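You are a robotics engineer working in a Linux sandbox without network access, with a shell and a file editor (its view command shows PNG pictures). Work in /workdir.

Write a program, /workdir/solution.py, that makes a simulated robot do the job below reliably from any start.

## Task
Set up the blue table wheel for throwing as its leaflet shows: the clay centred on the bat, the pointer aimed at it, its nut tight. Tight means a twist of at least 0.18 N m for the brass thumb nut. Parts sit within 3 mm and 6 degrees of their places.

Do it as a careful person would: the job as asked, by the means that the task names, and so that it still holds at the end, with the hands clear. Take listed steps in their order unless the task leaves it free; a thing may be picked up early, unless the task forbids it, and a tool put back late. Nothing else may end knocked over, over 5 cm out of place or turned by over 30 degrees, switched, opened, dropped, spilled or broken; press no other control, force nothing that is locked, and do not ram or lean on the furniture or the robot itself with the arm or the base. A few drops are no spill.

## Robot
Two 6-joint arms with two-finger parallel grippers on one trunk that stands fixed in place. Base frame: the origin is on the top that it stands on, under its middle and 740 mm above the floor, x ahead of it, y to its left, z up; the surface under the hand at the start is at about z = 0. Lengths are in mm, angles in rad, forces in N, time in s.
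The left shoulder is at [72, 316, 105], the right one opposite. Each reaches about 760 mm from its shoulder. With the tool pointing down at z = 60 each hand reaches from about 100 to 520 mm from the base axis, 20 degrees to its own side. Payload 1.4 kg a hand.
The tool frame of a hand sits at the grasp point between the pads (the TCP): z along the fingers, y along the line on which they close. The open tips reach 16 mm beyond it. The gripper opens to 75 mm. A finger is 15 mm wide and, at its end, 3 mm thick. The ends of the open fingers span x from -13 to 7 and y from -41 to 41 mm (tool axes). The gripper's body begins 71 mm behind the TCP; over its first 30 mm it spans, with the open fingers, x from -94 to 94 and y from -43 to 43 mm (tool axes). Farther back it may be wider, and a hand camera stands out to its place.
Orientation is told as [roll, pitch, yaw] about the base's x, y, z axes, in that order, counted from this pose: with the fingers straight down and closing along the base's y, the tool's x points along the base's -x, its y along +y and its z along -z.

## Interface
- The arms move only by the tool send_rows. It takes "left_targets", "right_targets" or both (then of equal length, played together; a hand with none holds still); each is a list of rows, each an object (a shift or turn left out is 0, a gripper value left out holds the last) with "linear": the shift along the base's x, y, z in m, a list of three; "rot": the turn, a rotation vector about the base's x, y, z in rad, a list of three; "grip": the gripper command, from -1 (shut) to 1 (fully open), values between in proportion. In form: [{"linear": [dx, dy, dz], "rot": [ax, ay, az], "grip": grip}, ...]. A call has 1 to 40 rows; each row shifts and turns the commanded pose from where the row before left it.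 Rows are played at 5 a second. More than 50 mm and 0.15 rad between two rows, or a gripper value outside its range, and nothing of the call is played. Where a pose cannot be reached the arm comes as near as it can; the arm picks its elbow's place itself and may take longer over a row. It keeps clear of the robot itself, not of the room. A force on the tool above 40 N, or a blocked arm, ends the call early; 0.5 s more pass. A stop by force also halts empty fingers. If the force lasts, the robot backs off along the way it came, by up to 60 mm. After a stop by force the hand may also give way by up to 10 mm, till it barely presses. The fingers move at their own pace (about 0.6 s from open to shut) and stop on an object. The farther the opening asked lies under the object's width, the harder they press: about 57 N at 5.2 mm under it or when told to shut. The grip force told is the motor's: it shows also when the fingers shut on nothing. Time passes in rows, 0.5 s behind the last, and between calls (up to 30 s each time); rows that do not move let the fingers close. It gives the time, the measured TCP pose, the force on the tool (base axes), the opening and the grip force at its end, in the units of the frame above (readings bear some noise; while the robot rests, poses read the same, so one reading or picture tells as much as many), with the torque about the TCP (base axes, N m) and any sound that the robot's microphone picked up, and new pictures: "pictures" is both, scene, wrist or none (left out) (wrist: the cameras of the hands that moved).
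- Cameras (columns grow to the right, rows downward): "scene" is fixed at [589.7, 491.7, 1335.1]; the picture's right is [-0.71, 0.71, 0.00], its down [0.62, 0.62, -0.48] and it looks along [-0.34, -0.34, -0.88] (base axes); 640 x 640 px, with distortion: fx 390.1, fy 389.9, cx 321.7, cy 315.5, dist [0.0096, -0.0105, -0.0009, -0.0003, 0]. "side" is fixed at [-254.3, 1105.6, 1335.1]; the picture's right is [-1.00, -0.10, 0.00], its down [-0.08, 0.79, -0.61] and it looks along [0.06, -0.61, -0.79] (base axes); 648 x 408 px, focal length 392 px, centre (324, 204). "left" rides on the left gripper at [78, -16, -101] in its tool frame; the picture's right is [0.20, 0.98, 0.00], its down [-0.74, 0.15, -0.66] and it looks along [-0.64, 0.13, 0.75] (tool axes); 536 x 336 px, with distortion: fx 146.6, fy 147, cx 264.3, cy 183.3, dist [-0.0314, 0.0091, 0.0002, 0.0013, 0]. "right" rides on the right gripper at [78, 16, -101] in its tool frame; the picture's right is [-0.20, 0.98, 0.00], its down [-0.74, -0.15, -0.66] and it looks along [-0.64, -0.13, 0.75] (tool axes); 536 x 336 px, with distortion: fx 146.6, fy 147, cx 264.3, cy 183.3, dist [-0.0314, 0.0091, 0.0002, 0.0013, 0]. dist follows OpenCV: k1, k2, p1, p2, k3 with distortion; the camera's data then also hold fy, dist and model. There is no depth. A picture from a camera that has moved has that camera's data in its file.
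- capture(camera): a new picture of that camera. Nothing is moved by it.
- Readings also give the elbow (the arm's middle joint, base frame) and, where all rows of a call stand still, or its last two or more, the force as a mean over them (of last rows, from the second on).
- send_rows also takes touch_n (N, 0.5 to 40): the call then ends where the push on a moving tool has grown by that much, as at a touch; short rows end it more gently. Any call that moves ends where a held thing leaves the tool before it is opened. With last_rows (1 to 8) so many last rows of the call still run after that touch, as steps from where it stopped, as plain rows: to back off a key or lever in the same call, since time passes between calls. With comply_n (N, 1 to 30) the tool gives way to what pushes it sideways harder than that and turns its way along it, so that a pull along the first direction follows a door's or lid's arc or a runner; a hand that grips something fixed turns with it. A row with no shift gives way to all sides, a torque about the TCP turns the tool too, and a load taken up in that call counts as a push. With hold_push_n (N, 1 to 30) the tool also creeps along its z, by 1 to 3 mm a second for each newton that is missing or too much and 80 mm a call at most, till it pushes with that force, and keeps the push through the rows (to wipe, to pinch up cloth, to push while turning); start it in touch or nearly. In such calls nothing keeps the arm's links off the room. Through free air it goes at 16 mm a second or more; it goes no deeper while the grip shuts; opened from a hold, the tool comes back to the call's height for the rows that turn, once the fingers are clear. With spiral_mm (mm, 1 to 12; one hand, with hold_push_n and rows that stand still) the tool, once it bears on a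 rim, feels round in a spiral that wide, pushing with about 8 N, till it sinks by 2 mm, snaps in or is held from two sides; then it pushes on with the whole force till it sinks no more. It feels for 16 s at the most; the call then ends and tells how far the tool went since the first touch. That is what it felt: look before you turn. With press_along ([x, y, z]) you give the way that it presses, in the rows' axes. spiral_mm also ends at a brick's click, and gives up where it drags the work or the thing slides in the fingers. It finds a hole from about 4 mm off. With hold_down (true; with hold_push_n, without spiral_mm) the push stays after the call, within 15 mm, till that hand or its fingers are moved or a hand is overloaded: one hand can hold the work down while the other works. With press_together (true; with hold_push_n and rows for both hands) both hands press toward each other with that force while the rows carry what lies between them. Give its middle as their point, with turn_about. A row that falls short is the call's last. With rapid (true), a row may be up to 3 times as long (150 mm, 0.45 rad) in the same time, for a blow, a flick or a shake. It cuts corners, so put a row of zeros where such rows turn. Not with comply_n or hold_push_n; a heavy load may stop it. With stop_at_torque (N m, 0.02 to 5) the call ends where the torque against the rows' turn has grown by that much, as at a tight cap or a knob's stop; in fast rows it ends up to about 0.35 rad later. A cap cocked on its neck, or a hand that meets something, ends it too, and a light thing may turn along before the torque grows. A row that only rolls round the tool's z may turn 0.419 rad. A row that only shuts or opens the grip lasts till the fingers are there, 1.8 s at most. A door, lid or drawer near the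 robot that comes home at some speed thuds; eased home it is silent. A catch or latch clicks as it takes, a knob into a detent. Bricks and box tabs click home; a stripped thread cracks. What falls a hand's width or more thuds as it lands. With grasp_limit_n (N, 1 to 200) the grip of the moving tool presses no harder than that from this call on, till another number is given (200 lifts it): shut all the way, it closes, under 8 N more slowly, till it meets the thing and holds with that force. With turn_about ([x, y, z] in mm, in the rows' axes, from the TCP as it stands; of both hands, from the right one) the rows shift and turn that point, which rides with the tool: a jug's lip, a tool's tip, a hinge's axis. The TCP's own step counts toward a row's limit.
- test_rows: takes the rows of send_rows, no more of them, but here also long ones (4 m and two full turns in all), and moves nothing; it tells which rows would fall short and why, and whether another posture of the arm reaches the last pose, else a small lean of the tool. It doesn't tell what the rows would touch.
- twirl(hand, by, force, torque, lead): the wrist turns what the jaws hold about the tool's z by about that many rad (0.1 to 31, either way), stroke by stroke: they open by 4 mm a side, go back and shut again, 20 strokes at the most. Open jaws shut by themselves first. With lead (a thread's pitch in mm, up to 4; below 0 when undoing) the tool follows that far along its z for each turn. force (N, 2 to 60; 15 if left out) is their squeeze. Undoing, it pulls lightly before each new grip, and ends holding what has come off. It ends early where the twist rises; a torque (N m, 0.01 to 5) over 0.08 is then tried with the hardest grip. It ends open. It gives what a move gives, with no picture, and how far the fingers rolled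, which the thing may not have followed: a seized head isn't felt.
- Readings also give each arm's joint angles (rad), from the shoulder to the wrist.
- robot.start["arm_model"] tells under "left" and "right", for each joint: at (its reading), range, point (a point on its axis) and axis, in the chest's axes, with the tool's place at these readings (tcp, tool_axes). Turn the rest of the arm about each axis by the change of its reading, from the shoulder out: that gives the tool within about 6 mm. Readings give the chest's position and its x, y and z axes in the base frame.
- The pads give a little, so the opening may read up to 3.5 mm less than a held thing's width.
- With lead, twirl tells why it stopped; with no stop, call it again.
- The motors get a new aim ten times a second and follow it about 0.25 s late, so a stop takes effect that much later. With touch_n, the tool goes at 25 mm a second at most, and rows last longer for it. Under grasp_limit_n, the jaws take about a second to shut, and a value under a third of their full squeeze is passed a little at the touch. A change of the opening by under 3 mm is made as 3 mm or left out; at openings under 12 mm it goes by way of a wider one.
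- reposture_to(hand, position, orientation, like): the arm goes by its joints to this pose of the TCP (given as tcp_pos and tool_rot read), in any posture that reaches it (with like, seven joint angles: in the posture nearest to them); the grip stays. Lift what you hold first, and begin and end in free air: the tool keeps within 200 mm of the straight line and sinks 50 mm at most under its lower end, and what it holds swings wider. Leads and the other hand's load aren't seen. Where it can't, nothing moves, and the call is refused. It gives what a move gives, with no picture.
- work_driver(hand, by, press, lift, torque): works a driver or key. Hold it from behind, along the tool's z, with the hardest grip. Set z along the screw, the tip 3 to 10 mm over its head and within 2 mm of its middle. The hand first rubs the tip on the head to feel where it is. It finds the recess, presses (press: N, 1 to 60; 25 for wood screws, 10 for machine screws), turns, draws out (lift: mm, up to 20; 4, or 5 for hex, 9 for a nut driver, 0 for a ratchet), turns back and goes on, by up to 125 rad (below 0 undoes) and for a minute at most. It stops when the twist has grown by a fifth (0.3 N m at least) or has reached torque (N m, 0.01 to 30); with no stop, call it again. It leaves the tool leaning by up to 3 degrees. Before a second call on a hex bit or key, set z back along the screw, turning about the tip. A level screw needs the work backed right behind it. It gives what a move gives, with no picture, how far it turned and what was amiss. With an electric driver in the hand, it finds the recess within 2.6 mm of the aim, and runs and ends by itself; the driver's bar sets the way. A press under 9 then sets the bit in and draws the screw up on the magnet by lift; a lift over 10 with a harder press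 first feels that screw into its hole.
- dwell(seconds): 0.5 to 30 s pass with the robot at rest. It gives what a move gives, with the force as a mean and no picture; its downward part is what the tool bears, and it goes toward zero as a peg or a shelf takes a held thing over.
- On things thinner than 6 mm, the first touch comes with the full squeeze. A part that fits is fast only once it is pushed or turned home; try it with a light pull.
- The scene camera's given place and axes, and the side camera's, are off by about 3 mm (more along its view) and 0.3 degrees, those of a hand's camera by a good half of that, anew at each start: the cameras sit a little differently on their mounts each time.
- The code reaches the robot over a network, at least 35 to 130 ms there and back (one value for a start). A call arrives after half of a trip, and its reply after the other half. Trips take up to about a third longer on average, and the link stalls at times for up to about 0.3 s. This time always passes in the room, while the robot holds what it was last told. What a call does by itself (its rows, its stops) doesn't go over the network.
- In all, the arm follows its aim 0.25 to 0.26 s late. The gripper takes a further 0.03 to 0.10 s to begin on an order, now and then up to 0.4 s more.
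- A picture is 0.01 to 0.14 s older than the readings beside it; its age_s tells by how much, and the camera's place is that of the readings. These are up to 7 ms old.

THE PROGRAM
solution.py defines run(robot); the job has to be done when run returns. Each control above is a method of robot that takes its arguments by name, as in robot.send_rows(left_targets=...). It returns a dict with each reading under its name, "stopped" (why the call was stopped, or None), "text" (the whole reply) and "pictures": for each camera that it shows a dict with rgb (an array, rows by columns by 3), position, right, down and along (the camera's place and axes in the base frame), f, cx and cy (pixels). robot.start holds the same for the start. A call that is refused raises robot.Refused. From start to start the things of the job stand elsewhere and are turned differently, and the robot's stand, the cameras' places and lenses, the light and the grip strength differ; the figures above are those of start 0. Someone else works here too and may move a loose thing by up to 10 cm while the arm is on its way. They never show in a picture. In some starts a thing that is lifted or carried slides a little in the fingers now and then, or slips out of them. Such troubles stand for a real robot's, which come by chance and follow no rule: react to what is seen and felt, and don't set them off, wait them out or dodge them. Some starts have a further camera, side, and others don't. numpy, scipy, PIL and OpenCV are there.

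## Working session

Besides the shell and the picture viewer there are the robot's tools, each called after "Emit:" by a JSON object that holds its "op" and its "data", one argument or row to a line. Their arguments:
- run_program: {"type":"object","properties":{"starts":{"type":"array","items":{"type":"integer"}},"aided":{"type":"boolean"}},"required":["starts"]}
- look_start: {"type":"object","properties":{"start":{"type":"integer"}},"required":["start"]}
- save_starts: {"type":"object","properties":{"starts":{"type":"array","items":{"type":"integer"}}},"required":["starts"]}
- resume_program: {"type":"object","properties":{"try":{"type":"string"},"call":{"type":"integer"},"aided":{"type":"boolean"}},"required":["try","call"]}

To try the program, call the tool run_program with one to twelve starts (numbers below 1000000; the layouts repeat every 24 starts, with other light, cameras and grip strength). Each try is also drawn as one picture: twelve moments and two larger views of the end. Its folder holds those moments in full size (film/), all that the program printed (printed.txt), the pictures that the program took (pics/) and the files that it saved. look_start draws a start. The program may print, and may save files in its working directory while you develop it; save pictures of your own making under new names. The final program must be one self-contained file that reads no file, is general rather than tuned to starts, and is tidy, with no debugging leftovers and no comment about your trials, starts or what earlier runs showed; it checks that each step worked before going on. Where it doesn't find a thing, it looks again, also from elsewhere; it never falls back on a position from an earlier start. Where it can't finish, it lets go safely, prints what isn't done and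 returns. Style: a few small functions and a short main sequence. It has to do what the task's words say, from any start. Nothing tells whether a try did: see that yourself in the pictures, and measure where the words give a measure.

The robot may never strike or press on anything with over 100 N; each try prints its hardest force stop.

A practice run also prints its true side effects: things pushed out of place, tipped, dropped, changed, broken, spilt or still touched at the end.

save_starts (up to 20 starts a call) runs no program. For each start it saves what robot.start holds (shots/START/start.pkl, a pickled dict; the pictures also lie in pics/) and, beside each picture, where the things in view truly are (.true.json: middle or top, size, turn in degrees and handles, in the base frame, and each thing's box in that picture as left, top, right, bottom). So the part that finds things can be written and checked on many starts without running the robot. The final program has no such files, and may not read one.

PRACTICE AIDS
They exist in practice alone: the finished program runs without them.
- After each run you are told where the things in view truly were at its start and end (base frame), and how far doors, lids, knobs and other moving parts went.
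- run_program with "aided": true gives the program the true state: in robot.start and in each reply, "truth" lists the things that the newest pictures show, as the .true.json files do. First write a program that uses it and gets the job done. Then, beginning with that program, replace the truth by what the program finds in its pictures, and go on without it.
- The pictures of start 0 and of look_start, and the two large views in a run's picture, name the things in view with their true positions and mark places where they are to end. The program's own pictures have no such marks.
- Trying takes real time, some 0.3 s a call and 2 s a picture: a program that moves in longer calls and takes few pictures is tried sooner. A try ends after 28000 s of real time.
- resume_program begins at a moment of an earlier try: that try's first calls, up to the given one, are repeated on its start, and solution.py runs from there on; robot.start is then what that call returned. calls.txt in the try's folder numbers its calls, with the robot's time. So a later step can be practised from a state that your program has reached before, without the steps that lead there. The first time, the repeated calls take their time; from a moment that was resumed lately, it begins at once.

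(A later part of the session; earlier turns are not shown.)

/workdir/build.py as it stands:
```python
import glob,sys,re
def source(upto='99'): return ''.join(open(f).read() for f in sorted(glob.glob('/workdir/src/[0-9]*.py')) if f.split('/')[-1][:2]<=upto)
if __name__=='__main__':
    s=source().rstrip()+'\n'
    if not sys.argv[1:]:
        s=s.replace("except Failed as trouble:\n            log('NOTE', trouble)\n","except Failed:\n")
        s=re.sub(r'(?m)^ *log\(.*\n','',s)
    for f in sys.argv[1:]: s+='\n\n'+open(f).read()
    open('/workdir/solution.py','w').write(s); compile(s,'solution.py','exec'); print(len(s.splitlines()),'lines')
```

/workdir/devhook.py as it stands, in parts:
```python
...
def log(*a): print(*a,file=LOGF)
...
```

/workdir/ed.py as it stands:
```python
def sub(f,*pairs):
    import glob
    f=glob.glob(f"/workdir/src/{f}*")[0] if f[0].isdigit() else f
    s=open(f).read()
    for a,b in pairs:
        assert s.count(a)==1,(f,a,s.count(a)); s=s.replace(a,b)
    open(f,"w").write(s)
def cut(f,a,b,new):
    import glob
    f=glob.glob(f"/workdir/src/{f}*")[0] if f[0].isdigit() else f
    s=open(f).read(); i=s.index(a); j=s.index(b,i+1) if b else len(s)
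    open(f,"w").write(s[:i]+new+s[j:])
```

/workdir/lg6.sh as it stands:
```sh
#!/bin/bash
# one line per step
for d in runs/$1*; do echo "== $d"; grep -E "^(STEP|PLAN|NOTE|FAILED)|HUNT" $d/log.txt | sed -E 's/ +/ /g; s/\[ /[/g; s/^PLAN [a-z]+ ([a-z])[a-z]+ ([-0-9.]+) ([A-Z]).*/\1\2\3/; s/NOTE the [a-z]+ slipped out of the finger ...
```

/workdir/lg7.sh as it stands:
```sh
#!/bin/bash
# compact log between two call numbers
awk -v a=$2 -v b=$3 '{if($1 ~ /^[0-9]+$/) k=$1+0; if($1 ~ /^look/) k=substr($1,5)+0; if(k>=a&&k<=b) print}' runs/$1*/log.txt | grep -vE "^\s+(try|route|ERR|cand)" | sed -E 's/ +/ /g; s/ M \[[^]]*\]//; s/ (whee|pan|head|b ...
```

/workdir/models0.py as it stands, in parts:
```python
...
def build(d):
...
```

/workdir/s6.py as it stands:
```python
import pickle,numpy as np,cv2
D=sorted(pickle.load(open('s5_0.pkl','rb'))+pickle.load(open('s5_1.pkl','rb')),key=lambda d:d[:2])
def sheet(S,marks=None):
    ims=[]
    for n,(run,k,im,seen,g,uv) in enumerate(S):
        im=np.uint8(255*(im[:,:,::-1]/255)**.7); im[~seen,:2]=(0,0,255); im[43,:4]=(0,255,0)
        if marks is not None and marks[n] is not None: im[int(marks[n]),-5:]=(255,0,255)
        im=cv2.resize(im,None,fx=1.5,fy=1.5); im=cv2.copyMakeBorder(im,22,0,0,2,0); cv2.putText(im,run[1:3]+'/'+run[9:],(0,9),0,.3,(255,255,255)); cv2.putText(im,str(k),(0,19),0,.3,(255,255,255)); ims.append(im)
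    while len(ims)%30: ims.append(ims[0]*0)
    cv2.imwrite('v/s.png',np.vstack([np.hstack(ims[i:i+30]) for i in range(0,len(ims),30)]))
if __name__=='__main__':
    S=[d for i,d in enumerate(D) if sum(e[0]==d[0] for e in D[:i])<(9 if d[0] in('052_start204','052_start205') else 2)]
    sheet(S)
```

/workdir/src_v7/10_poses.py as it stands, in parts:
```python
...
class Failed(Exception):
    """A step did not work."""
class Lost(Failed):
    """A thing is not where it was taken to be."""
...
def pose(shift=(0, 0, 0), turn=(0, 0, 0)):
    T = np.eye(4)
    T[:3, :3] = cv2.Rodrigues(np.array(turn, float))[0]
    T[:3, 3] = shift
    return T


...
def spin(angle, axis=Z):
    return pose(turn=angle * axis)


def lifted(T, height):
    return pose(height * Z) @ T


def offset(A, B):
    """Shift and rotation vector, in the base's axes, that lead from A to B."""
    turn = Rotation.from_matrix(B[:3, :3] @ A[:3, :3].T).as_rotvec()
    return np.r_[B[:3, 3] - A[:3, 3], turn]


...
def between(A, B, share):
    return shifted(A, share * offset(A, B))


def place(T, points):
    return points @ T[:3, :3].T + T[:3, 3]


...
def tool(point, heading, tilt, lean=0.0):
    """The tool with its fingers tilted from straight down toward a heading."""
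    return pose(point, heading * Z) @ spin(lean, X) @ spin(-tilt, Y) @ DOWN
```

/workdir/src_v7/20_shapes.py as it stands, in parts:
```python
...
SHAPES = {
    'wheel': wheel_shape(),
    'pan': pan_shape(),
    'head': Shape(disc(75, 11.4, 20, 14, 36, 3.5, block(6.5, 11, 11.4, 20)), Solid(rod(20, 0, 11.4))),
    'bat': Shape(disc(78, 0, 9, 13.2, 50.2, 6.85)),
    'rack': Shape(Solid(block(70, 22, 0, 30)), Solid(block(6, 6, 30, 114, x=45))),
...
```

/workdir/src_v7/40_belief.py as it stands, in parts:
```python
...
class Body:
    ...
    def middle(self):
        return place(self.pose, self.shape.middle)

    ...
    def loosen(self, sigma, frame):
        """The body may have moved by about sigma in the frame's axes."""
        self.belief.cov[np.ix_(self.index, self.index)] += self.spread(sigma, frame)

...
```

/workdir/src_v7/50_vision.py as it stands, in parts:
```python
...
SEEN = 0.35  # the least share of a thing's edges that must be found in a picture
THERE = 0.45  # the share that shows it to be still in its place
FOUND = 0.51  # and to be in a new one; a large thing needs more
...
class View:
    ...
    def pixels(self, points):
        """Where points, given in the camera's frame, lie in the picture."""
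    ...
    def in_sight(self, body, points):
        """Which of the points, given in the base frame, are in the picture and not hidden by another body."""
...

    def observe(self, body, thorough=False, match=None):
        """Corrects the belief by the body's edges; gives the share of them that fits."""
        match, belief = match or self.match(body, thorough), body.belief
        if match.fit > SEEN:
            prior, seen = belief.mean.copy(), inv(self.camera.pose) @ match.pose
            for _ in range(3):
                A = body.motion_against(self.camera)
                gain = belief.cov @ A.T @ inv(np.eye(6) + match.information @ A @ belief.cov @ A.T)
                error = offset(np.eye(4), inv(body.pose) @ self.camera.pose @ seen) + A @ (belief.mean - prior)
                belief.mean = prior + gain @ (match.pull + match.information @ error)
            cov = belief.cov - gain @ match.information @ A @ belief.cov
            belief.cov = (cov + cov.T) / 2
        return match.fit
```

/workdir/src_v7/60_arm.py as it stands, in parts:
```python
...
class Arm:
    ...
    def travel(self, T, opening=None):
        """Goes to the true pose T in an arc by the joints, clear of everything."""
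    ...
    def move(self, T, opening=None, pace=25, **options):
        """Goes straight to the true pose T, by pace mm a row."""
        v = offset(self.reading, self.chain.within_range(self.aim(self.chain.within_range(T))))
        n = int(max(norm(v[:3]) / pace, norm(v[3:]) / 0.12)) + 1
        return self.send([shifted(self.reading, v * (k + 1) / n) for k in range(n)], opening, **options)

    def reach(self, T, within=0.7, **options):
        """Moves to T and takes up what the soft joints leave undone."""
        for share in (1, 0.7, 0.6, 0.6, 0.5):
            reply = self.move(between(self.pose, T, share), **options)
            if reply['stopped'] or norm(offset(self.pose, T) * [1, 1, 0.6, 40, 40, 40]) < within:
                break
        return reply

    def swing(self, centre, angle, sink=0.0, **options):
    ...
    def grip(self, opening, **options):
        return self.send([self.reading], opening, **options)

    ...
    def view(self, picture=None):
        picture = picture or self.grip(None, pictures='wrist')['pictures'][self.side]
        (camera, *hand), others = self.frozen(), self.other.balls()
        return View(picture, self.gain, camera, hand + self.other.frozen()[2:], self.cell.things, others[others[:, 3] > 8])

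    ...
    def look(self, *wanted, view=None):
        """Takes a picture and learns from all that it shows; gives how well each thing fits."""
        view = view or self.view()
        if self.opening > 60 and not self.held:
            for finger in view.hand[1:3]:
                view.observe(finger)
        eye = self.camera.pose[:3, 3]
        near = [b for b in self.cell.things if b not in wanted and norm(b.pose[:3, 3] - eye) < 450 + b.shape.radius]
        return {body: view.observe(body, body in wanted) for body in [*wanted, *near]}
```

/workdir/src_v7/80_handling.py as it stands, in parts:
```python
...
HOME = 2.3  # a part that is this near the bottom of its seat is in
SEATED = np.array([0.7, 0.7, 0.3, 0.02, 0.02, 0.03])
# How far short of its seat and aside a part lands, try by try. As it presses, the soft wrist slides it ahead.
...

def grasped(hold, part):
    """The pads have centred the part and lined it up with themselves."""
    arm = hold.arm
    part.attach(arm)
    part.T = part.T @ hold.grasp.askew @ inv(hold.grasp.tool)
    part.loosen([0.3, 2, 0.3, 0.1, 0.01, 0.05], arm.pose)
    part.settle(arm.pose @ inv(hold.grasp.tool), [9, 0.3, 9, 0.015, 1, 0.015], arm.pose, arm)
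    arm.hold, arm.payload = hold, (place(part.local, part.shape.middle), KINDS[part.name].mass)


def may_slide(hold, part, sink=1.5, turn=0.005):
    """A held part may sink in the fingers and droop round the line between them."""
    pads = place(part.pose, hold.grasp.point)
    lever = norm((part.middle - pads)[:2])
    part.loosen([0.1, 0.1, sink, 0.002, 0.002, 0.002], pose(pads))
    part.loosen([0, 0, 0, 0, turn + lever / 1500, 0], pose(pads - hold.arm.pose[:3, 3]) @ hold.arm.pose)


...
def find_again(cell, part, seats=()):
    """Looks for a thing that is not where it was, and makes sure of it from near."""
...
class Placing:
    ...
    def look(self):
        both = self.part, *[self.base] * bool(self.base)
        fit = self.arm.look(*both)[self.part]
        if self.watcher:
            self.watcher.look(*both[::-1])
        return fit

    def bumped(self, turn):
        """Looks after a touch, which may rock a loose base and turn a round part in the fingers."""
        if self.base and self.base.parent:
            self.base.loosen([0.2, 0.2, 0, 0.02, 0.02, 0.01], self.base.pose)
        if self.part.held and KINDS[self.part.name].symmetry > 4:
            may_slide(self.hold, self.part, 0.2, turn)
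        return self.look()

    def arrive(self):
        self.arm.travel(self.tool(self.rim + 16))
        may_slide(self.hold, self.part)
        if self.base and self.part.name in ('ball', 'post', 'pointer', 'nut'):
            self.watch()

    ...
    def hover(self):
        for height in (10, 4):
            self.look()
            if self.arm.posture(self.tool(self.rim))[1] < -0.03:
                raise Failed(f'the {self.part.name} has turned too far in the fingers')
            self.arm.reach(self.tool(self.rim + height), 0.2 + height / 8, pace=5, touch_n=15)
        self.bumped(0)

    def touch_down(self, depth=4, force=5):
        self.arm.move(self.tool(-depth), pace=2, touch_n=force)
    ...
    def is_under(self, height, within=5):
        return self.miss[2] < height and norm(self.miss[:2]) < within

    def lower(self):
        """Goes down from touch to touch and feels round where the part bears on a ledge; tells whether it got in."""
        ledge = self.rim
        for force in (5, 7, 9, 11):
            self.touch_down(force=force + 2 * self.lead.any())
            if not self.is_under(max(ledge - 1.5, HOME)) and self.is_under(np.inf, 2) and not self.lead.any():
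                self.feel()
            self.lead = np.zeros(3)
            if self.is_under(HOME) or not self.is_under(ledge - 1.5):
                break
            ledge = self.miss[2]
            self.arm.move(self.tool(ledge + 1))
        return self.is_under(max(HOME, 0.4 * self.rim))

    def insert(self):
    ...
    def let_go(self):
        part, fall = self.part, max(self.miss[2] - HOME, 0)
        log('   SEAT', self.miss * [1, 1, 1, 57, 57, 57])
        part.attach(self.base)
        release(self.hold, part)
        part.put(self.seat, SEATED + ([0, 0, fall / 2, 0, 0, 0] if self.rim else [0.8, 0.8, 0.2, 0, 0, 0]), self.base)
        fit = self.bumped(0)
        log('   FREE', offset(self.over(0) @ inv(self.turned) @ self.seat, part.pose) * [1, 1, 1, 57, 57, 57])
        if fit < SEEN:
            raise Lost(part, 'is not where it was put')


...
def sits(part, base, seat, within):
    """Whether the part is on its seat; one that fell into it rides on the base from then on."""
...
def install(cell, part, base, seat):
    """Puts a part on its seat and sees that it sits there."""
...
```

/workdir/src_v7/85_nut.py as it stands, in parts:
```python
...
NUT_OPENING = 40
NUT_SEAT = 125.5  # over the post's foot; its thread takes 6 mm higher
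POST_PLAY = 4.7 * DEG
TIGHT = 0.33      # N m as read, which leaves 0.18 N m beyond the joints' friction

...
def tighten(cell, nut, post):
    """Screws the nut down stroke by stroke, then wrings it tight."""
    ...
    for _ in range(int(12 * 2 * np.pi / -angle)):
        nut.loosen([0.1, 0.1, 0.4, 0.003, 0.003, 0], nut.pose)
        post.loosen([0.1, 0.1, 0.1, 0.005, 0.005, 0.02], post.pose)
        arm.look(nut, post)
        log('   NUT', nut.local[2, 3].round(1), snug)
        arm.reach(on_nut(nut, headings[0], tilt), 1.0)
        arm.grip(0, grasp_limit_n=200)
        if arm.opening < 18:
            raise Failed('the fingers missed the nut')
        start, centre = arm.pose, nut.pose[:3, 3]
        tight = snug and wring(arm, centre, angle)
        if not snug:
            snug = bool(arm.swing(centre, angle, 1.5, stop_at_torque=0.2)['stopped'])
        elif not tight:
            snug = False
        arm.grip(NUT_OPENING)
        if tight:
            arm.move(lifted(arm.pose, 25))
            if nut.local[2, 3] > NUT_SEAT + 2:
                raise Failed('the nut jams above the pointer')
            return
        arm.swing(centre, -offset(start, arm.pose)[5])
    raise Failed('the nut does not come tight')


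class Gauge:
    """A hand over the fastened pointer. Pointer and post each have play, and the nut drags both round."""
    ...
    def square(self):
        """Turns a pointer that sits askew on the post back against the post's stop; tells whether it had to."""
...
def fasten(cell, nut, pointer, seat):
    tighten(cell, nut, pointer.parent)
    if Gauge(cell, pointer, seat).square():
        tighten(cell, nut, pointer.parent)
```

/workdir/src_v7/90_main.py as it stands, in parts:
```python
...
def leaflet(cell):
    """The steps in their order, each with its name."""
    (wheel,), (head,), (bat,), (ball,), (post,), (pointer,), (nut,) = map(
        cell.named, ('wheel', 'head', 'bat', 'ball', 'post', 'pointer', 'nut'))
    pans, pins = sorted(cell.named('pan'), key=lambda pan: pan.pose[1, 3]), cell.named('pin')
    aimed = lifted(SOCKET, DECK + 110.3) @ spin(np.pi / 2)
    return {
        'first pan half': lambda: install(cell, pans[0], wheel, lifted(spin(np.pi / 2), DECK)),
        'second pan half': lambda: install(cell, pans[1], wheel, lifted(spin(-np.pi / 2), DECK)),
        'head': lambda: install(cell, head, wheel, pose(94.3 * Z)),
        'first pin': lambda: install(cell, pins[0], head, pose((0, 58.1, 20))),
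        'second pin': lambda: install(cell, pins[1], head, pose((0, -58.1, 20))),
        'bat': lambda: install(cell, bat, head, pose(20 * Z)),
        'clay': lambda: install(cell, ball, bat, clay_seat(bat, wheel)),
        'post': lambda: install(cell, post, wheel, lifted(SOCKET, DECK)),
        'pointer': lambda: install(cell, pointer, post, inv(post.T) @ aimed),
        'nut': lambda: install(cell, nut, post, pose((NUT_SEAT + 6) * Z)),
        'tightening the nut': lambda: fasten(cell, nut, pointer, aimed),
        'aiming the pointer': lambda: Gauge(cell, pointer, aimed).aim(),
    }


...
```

View /workdir/v/s.png

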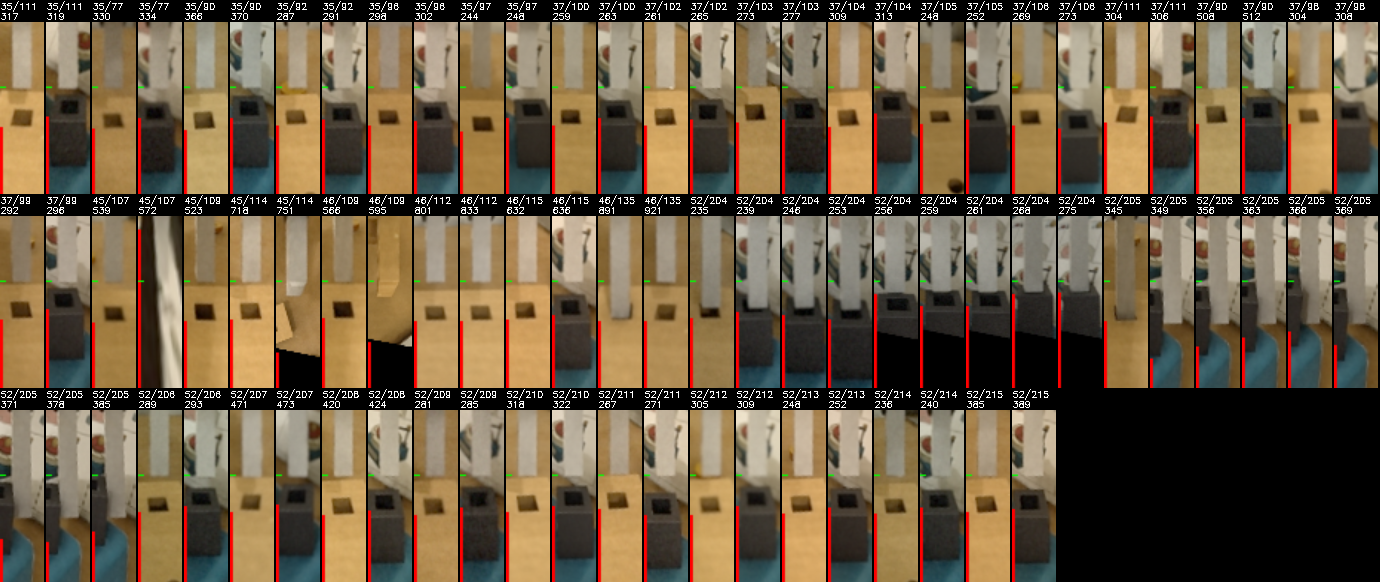

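```bash
cd /workdir && cat > s7.py <<'E'
from s6 import *
z=np.arange(45,-70,-1); body=[];end=[]; odd={t:[] for t in (3,4,5,7)}
for run,k,im,seen,g,uv in D:
    p=im[:,11:18].mean(1); s=np.linalg.norm(p[2:]-p[:-2],axis=1)*g/np.linalg.norm(uv[2:]-uv[:-2],axis=1); zz=z[1:-1]
    clear=seen[(z>-2)&(z<26)].all()
    if not clear: continue
    if run not in('052_start204','052_start205'): body.append(s[(zz<25)&(zz>7)].max()); end.append(s[abs(zz-1.7)<3].max())
    for t in odd:
        pk=(s>t)&(s>=np.roll(s,1))&(s>np.roll(s,-1))&(zz<25); e=zz[pk.argmax()]
        if abs(e-1.7)>3: odd[t].append(f'{run[1:3]}/{run[9:]}:{k}={1.7-e:.0f}')
print(len(body),np.percentile(body,[50,90,97,100]).round(1),np.sort(end)[:14].round(1))
for t,v in odd.items(): print(t,*v)
E
python s7.py
```

```text
227 [2.8 4.4 5.5 7.5] [ 1.6  7.3 12.2 12.9 13.9 16.3 17.4 17.7 18.7 18.9 18.9 18.9 19.6 19.7]
3 35/111:317=-14 35/111:321=-3 35/77:330=-18 35/77:334=-19 35/77:339=-16 35/77:346=-11 35/90:366=-7 35/90:370=-15 35/90:379=-12 35/90:382=-15 35/90:385=-5 35/90:387=-7 35/90:397=-15 35/92:291=-10 35/92:308=-11 35/92:318=-4 35/96:298=-14 35/96:302=-11 35/96:307=-3 35/96:311=-8 35/96:317=-15 35/96:322=-3 35/96:326=-10 37/100:259=-15 37/100:269=-5 37/100:279=-7 37/102:261=-14 37/103:273=-19 37/103:277=-19 37/103:288=-8 37/103:296=-6 37/103:300=-21 37/103:304=-12 37/104:323=-14 37/104:326=-4 37/105:252=-19 37/105:258=-22 37/105:261=-20 37/105:264=-4 37/105:272=-22 37/105:279=-20 37/106:283=-6 37/111:304=-15 37/111:315=-14 37/90:508=-15 37/90:520=-8 37/90:526=-11 37/90:528=-11 37/99:306=-15 37/99:321=-4 45/107:539=-14 45/114:718=-14 45/114:753=-17 45/114:755=-17 45/114:758=-18 45/114:760=-17 45/114:787=-18 46/109:595=-9 46/109:603=-10 46/112:848=-5 46/112:851=-15 46/112:853=-11 46/115:632=-15 46/115:640=-14 46/115:662=-15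 46/135:891=-14 46/135:921=-14 46/135:933=-9 46/135:935=-15 52/204:235=-17 52/204:239=-20 52/204:253=-17 52/204:256=-8 52/204:261=7 52/204:268=7 52/204:275=7 52/205:345=22 52/205:349=28 52/205:356=13 52/205:363=11 52/205:366=-7 52/205:369=11 52/205:371=16 52/205:378=12 52/205:385=11 52/205:388=-7 52/205:391=13 52/205:393=13 52/206:297=-14 52/206:302=-15 52/206:305=-20 52/206:308=-6 52/206:310=-18 52/206:313=-14 52/206:318=-6 52/207:471=-14 52/209:281=-13 52/209:288=-8 52/209:293=-20 52/209:299=-18 52/209:301=-21 52/209:305=-20 52/209:309=-14 52/210:330=-4 52/210:351=-10 52/210:354=-4 52/211:267=-16 52/211:277=-4 52/211:280=-8 52/212:305=-15 52/214:236=-17 52/214:240=-20 52/214:247=-9 52/214:250=-15 52/214:253=-21 52/214:255=-20 52/214:265=-8 52/215:385=-9
4 35/111:317=-14 35/77:330=-18 35/90:370=-12 35/90:382=-7 35/90:387=-7 35/90:397=-15 35/96:298=-14 35/96:302=-11 35/96:317=-3 35/96:326=-8 37/100:279=-3 37/103:277=-16 37/103:304=-3 37/104:326=-4 37/105:264=-4 37/111:304=-15 37/99:306=-6 45/114:718=-14 45/114:753=-17 45/114:755=-17 46/112:848=-5 46/115:632=-15 46/115:662=-15 46/135:891=-9 46/135:921=-14 52/204:235=-17 52/204:239=9 52/204:246=9 52/204:253=8 52/204:259=7 52/204:261=7 52/204:268=7 52/204:275=7 52/205:345=22 52/205:349=28 52/205:356=28 52/205:363=11 52/205:369=19 52/205:371=19 52/205:378=28 52/205:385=11 52/205:388=4 52/205:391=13 52/205:393=13 52/206:297=-10 52/206:302=-15 52/206:305=-6 52/206:313=-11 52/206:318=-6 52/207:471=-14 52/209:281=-13 52/209:293=-18 52/209:299=-16 52/209:305=-4 52/209:309=-14 52/210:351=-6 52/212:305=-8 52/214:236=-17 52/214:250=-15 52/214:255=-20
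5 35/77:330=-18 35/90:382=-4 37/104:326=-4 37/105:264=-4 37/99:306=-6 46/112:848=-5 46/135:891=19 52/204:235=18 52/204:239=9 52/204:246=9 52/204:253=13 52/204:256=7 52/204:259=7 52/204:261=7 52/204:268=7 52/204:275=7 52/205:345=22 52/205:349=28 52/205:356=28 52/205:363=11 52/205:366=7 52/205:369=28 52/205:371=19 52/205:378=28 52/205:385=11 52/205:388=4 52/205:391=13 52/205:393=13 52/206:302=-15 52/206:305=-6 52/206:313=-11 52/209:281=-13 52/209:293=-5 52/209:309=-14 52/210:351=-6 52/214:250=-7
7 35/77:330=-18 35/90:382=-4 37/104:326=-4 46/135:891=19 52/204:235=18 52/204:239=14 52/204:246=9 52/204:253=19 52/204:256=7 52/204:259=7 52/204:261=7 52/204:268=7 52/204:275=7 52/205:345=22 52/205:349=28 52/205:356=28 52/205:363=11 52/205:366=7 52/205:369=28 52/205:371=28 52/205:378=28 52/205:385=28 52/205:388=4 52/205:391=28 52/205:393=29
```

```bash
cd /workdir && python - <<'E'
from ed import *
sub('50',('''    def observe(self, body, thorough=False, match=None):''','''    def run_out(self, post):
        """How far the post has slid along itself. Only its foot tells: the first step in colour down its plain face."""
        (x, y, _), (z, aside) = place(inv(post.pose), self.camera.pose[:3, 3]), np.mgrid[20:-70:-1, -3:4]
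        face = place(post.pose @ spin(np.arctan2(y, x)), np.stack([np.full(z.shape, 6), aside, z], -1))
        uv = np.float32(self.pixels(place(inv(self.camera.pose), face)))
        colours = self.gain * cv2.remap(self.image, uv, None, cv2.INTER_LINEAR).mean(1)
        slope = norm(np.gradient(colours, axis=0), axis=1) / (norm(np.gradient(uv[:, 3], axis=0), axis=1) + 1e-3)
        foot = z[((slope > 8) & (slope > np.roll(slope, -1))).argmax(), 0]
        return (1.7 - foot) * self.in_sight(post, face[:20, 3]).all()

    def observe(self, body, thorough=False, match=None):'''))
sub('60',('''        return {body: view.observe(body, body in wanted) for body in [*wanted, *near]}
''','''        fits = {body: view.observe(body, body in wanted) for body in [*wanted, *near]}
        for part in self.held:
            if part.name == 'post' and fits[part] > THERE and (fall := view.run_out(part)) > 3:
                log('NOTE ran out', fall)
                part.T = part.T @ pose(-fall * Z)
                part.loosen([0, 0, fall / 2, 0, 0, 0], part.pose)
                part.loosen(*part.slack)
                fits[part] = view.observe(part)
        return fits
'''),
('''        """Moves to T and takes up what the soft joints leave undone."""
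        for share in (1, 0.7, 0.6, 0.6, 0.5):
            reply = self.move(between(self.pose, T, share), **options)
            if reply['stopped'] or norm(offset(self.pose, T) * [1, 1, 0.6, 40, 40, 40]) < within:
                break
        return reply
''','''        """Moves to T and takes up what the soft joints leave undone, unless something is in the way."""
        for share in (1, 0.7, 0.6, 0.6, 0.5):
            way = norm(offset(self.pose, T)[:3])
            stopped = self.move(between(self.pose, T, share), **options)['stopped']
            left = offset(self.pose, T)
            if stopped or norm(left[:3]) > max(7, 0.7 * way) or norm(left * [1, 1, 0.6, 40, 40, 40]) < within:
                break
'''))
sub('80',('''    grasped(hold, part)
    arm.move(lifted(arm.pose, kind.sink + 6), pace=6)
    arm.move(lifted(arm.pose, 15))
    may_slide(hold, part)
    arm.look(part)
''','''    grasped(hold, part)
    clear = part.middle[2] + kind.sink + 8
    arm.move(lifted(arm.pose, kind.sink + 6), pace=6)
    for _ in range(4):
        arm.move(lifted(arm.pose, 15))
        may_slide(hold, part)
        arm.look(part)
        if part.middle[2] > clear:
            break
'''),
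('''        fit = self.arm.look(*both)[self.part]
        if self.watcher:
            self.watcher.look(*both[::-1])
        return fit
''','''        fit = self.arm.look(*both)[self.part]
        return max(fit, self.watcher.look(*both[::-1])[self.part] - 0.1) if self.watcher else fit
'''),
("self.arm.travel(self.tool(self.rim + 16))","self.arm.travel(self.tool(self.rim + 16 + RUN_OUT * (self.part.name == 'post')))"),
("SEATED = np.array","RUN_OUT = 22  # room for the post to slide down in the fingers on its way\nSEATED = np.array"),
('''        self.bumped(0)

    def touch_down''','''        if self.bumped(0) < THERE and self.rim and self.part.shape.radius > 60:
            raise Failed(f'the {self.part.name} has shifted in the fingers')

    def touch_down'''),
('''        ledge = self.rim
''','''        ledge, deep = self.rim, max(HOME, 0.4 * self.rim)
'''),
("if not self.is_under(max(ledge - 1.5, HOME)) and","if not self.is_under(max(ledge - 1.5, deep)) and"),
("return self.is_under(max(HOME, 0.4 * self.rim))","return self.is_under(deep, max(5, deep))"),
("        if fit < SEEN:\n            raise Lost(part, 'is not where it was put')","        if fit < (FOUND if self.base else SEEN):\n            raise Lost(part, 'is not where it was put')"))
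sub('85',('''            raise Failed('the fingers missed the nut')
''','''            arm.grip(NUT_OPENING)
            arm.move(lifted(arm.pose, 25))
            raise Lost(nut, 'was missed by the fingers')
'''),
('''    tighten(cell, nut, pointer.parent)
    if Gauge(cell, pointer, seat).square():
        tighten(cell, nut, pointer.parent)
''','''    post = pointer.parent
    try:
        tighten(cell, nut, post)
    except Lost:
        find_again(cell, nut, [(post, nut.local), (post, NUT_START)])
        if not sits(nut, post, NUT_START, 5):
            install(cell, nut, post, NUT_START)
        tighten(cell, nut, post)
    if Gauge(cell, pointer, seat).square():
        tighten(cell, nut, post)
'''),
("NUT_SEAT = 125.5  # over the post's foot; its thread takes 6 mm higher\n","NUT_SEAT = 125.5  # over the post's foot\nNUT_START = pose((NUT_SEAT + 6) * Z)  # where its thread takes\n"),("TIGHT = 0.33      #","TIGHT = 0.33  #"))
sub('90',("pose((NUT_SEAT + 6) * Z)","NUT_START"))
E
grep -n "reach(" src/*.py | grep -v "def " | grep -E "= .*reach\(|if .*reach\(|return .*reach\("; python - <<'E'
import sys; sys.path.insert(0,'/workdir'); import build; exec(build.source('90')); print({k:round(s.radius) for k,s in SHAPES.items()})
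E
./lg7.sh 052_start215 0 9999 | grep -B7 -A1 "^NOTE" | cut -c1-150 | head -40; ./lg6.sh 052_start207 | head -4
```

```text
{'wheel': 180, 'pan': 137, 'head': 76, 'bat': 78, 'rack': 93, 'bare rack': 75, 'pin': 12, 'ball': 31, 'post': 68, 'pointer': 57, 'nut': 15}
 look203 l BALL:0.69 
204 t355.7 l n5 {'touch_n': 10} at [ 136. -171.1 26.8] want [ 0.4 -1.2 -27.3] lag [0.3 0. 0.1] F [ 0.2 -1.1 1.1] w 74.8 0.0 
 look205 l BALL:0.83 
206 t359.3 l n1 {'grasp_limit_n': 6} at [ 135.4 -171.6 25.5] want [0. 0. 0.] lag [-0.6 -0.8 -1. ] F [ 0.3 1.3 -0.1] w 49.0 8.0 
207 t360.4 l n2 at [ 134.9 -169.4 28.4] want [ 0. -0.3 6.5] lag [-0.5 2.2 -3.2] F [-0.1 -1.2 -3.1] w 49.0 7.7 
208 t361.2 l n1 at [ 135.3 -170.2 43.8] want [ 0.2 0.2 15. ] lag [ 0.4 -0.8 0.4] F [ 0.5 -0.3 -2.2] w 49.0 8.4 
 look209 l BALL*:0.88 
NOTE no clear way for the left arm
210 t372.4 l n5 {'touch_n': 5} at [ 135.5 -168.9 27.5] want [ -0.2 -0.2 -18.3] lag [0.4 1. 2.4] F [-0.1 0.1 -0.4] w 49.0 7.9 
--
 look229 r BALL:0.80 
230 t442.4 r n4 {'touch_n': 10} at [ 135.5 -179.2 57.2] want [ 0.4 -0.5 -22.8] lag [-0.3 -0.8 2. ] F [ 0.1 -0.2 0.7] w 75.0 0.1 
 look232 r BALL:0.80!5 
233 t446.0 r n5 {'touch_n': 10} at [ 137.1 -178.7 33.9] want [ -0.9 -1. -26.3] lag [ 1.5 -0.2 5.8] F [0.8 0.6 1.3] w 75.0 0.1 ["right hand out of reac
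238 t450.3 r n2 {'touch_n': 10} at [ 137. -178.7 33.9] want [-0.9 0.5 -5.9] lag [ 0.9 -0.5 5.9] F [ 0.5 -0.2 0.2] w 75.0 0.0 ["right hand out of reach
243 t454.5 r n1 at [ 137. -178.7 33.9] want [0. 0. 0.] lag [0. 0. 0.] F [0.1 0.3 0.8] w 75.0 0.1 
244 t456.3 r n6 at [ 137.3 -177.9 82.8] want [ 0.5 0. 50.1] lag [ 0.6 1.1 -1.2] F [ 0.6 0.5 -0.3] w 75.0 0.0 
NOTE the ball cannot be reached so
245 t465.1 r n40 at [ 322.9 -390.7 227.6] want [ 191.1 -226.1 146.6] lag [-1.4 0.4 0.6] F [-1.1 0.8 -1.2] w 75.0 0.1 
--
 left [-2.51 0.75 -0.16]
 SEAT [-2.51 0.75 -0.16 0.11 0.27 0.07]
326 t658.5 l n1 at [377.2 136.8 149.3] want [0. 0. 0.] lag [ 0.5 -0.4 0.3] F [ 0.7 -0.2 0.3] w 75.0 0.1 
327 t660.1 l n5 at [380.2 135.6 202.4] want [ 0.3 0.2 49.9] lag [ 2.8 -1.2 2.7] F [-1.2 -0.7 -0.2] w 75.0 0.2 
 look328 l BALL:0.63([-2.1 2.1 -0.5]1.0) BAT:0.77 
 look329 r BAT:0.90 BALL:0.81([ 0.3 -0.8 -0.2]0.1) 
 FREE [-1.88 1.38 -0.72 -0.02 -1.03 0.01]
NOTE off its seat [-1.88 1.38 -0.72 -0.02 -1.03 0.01] -0.7
PLAN ball left 0.96 False [ -3.2 0. 28.5 0. 160. 0. ]
== runs/052_start207
 first pan half l0.88F
second pan half l0.36F !pan does not go into its place H3:0.78 H5:0.78 l0.36F
head l0.96F
```

```bash
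cd /workdir && python build.py devhook.py; cat > notes.sh <<'E'
#!/bin/bash
for d in runs/$1*; do echo "${d#runs/} $(grep -E '^(NOTE|FAILED)' $d/log.txt | sed -E 's/^NOTE (the )?//; s/ out of the fingers//; s/ +/ /g' | cut -c1-60 | tr '\n' ';')"; done; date
E
chmod +x notes.sh
```

```text
2079 lines
```

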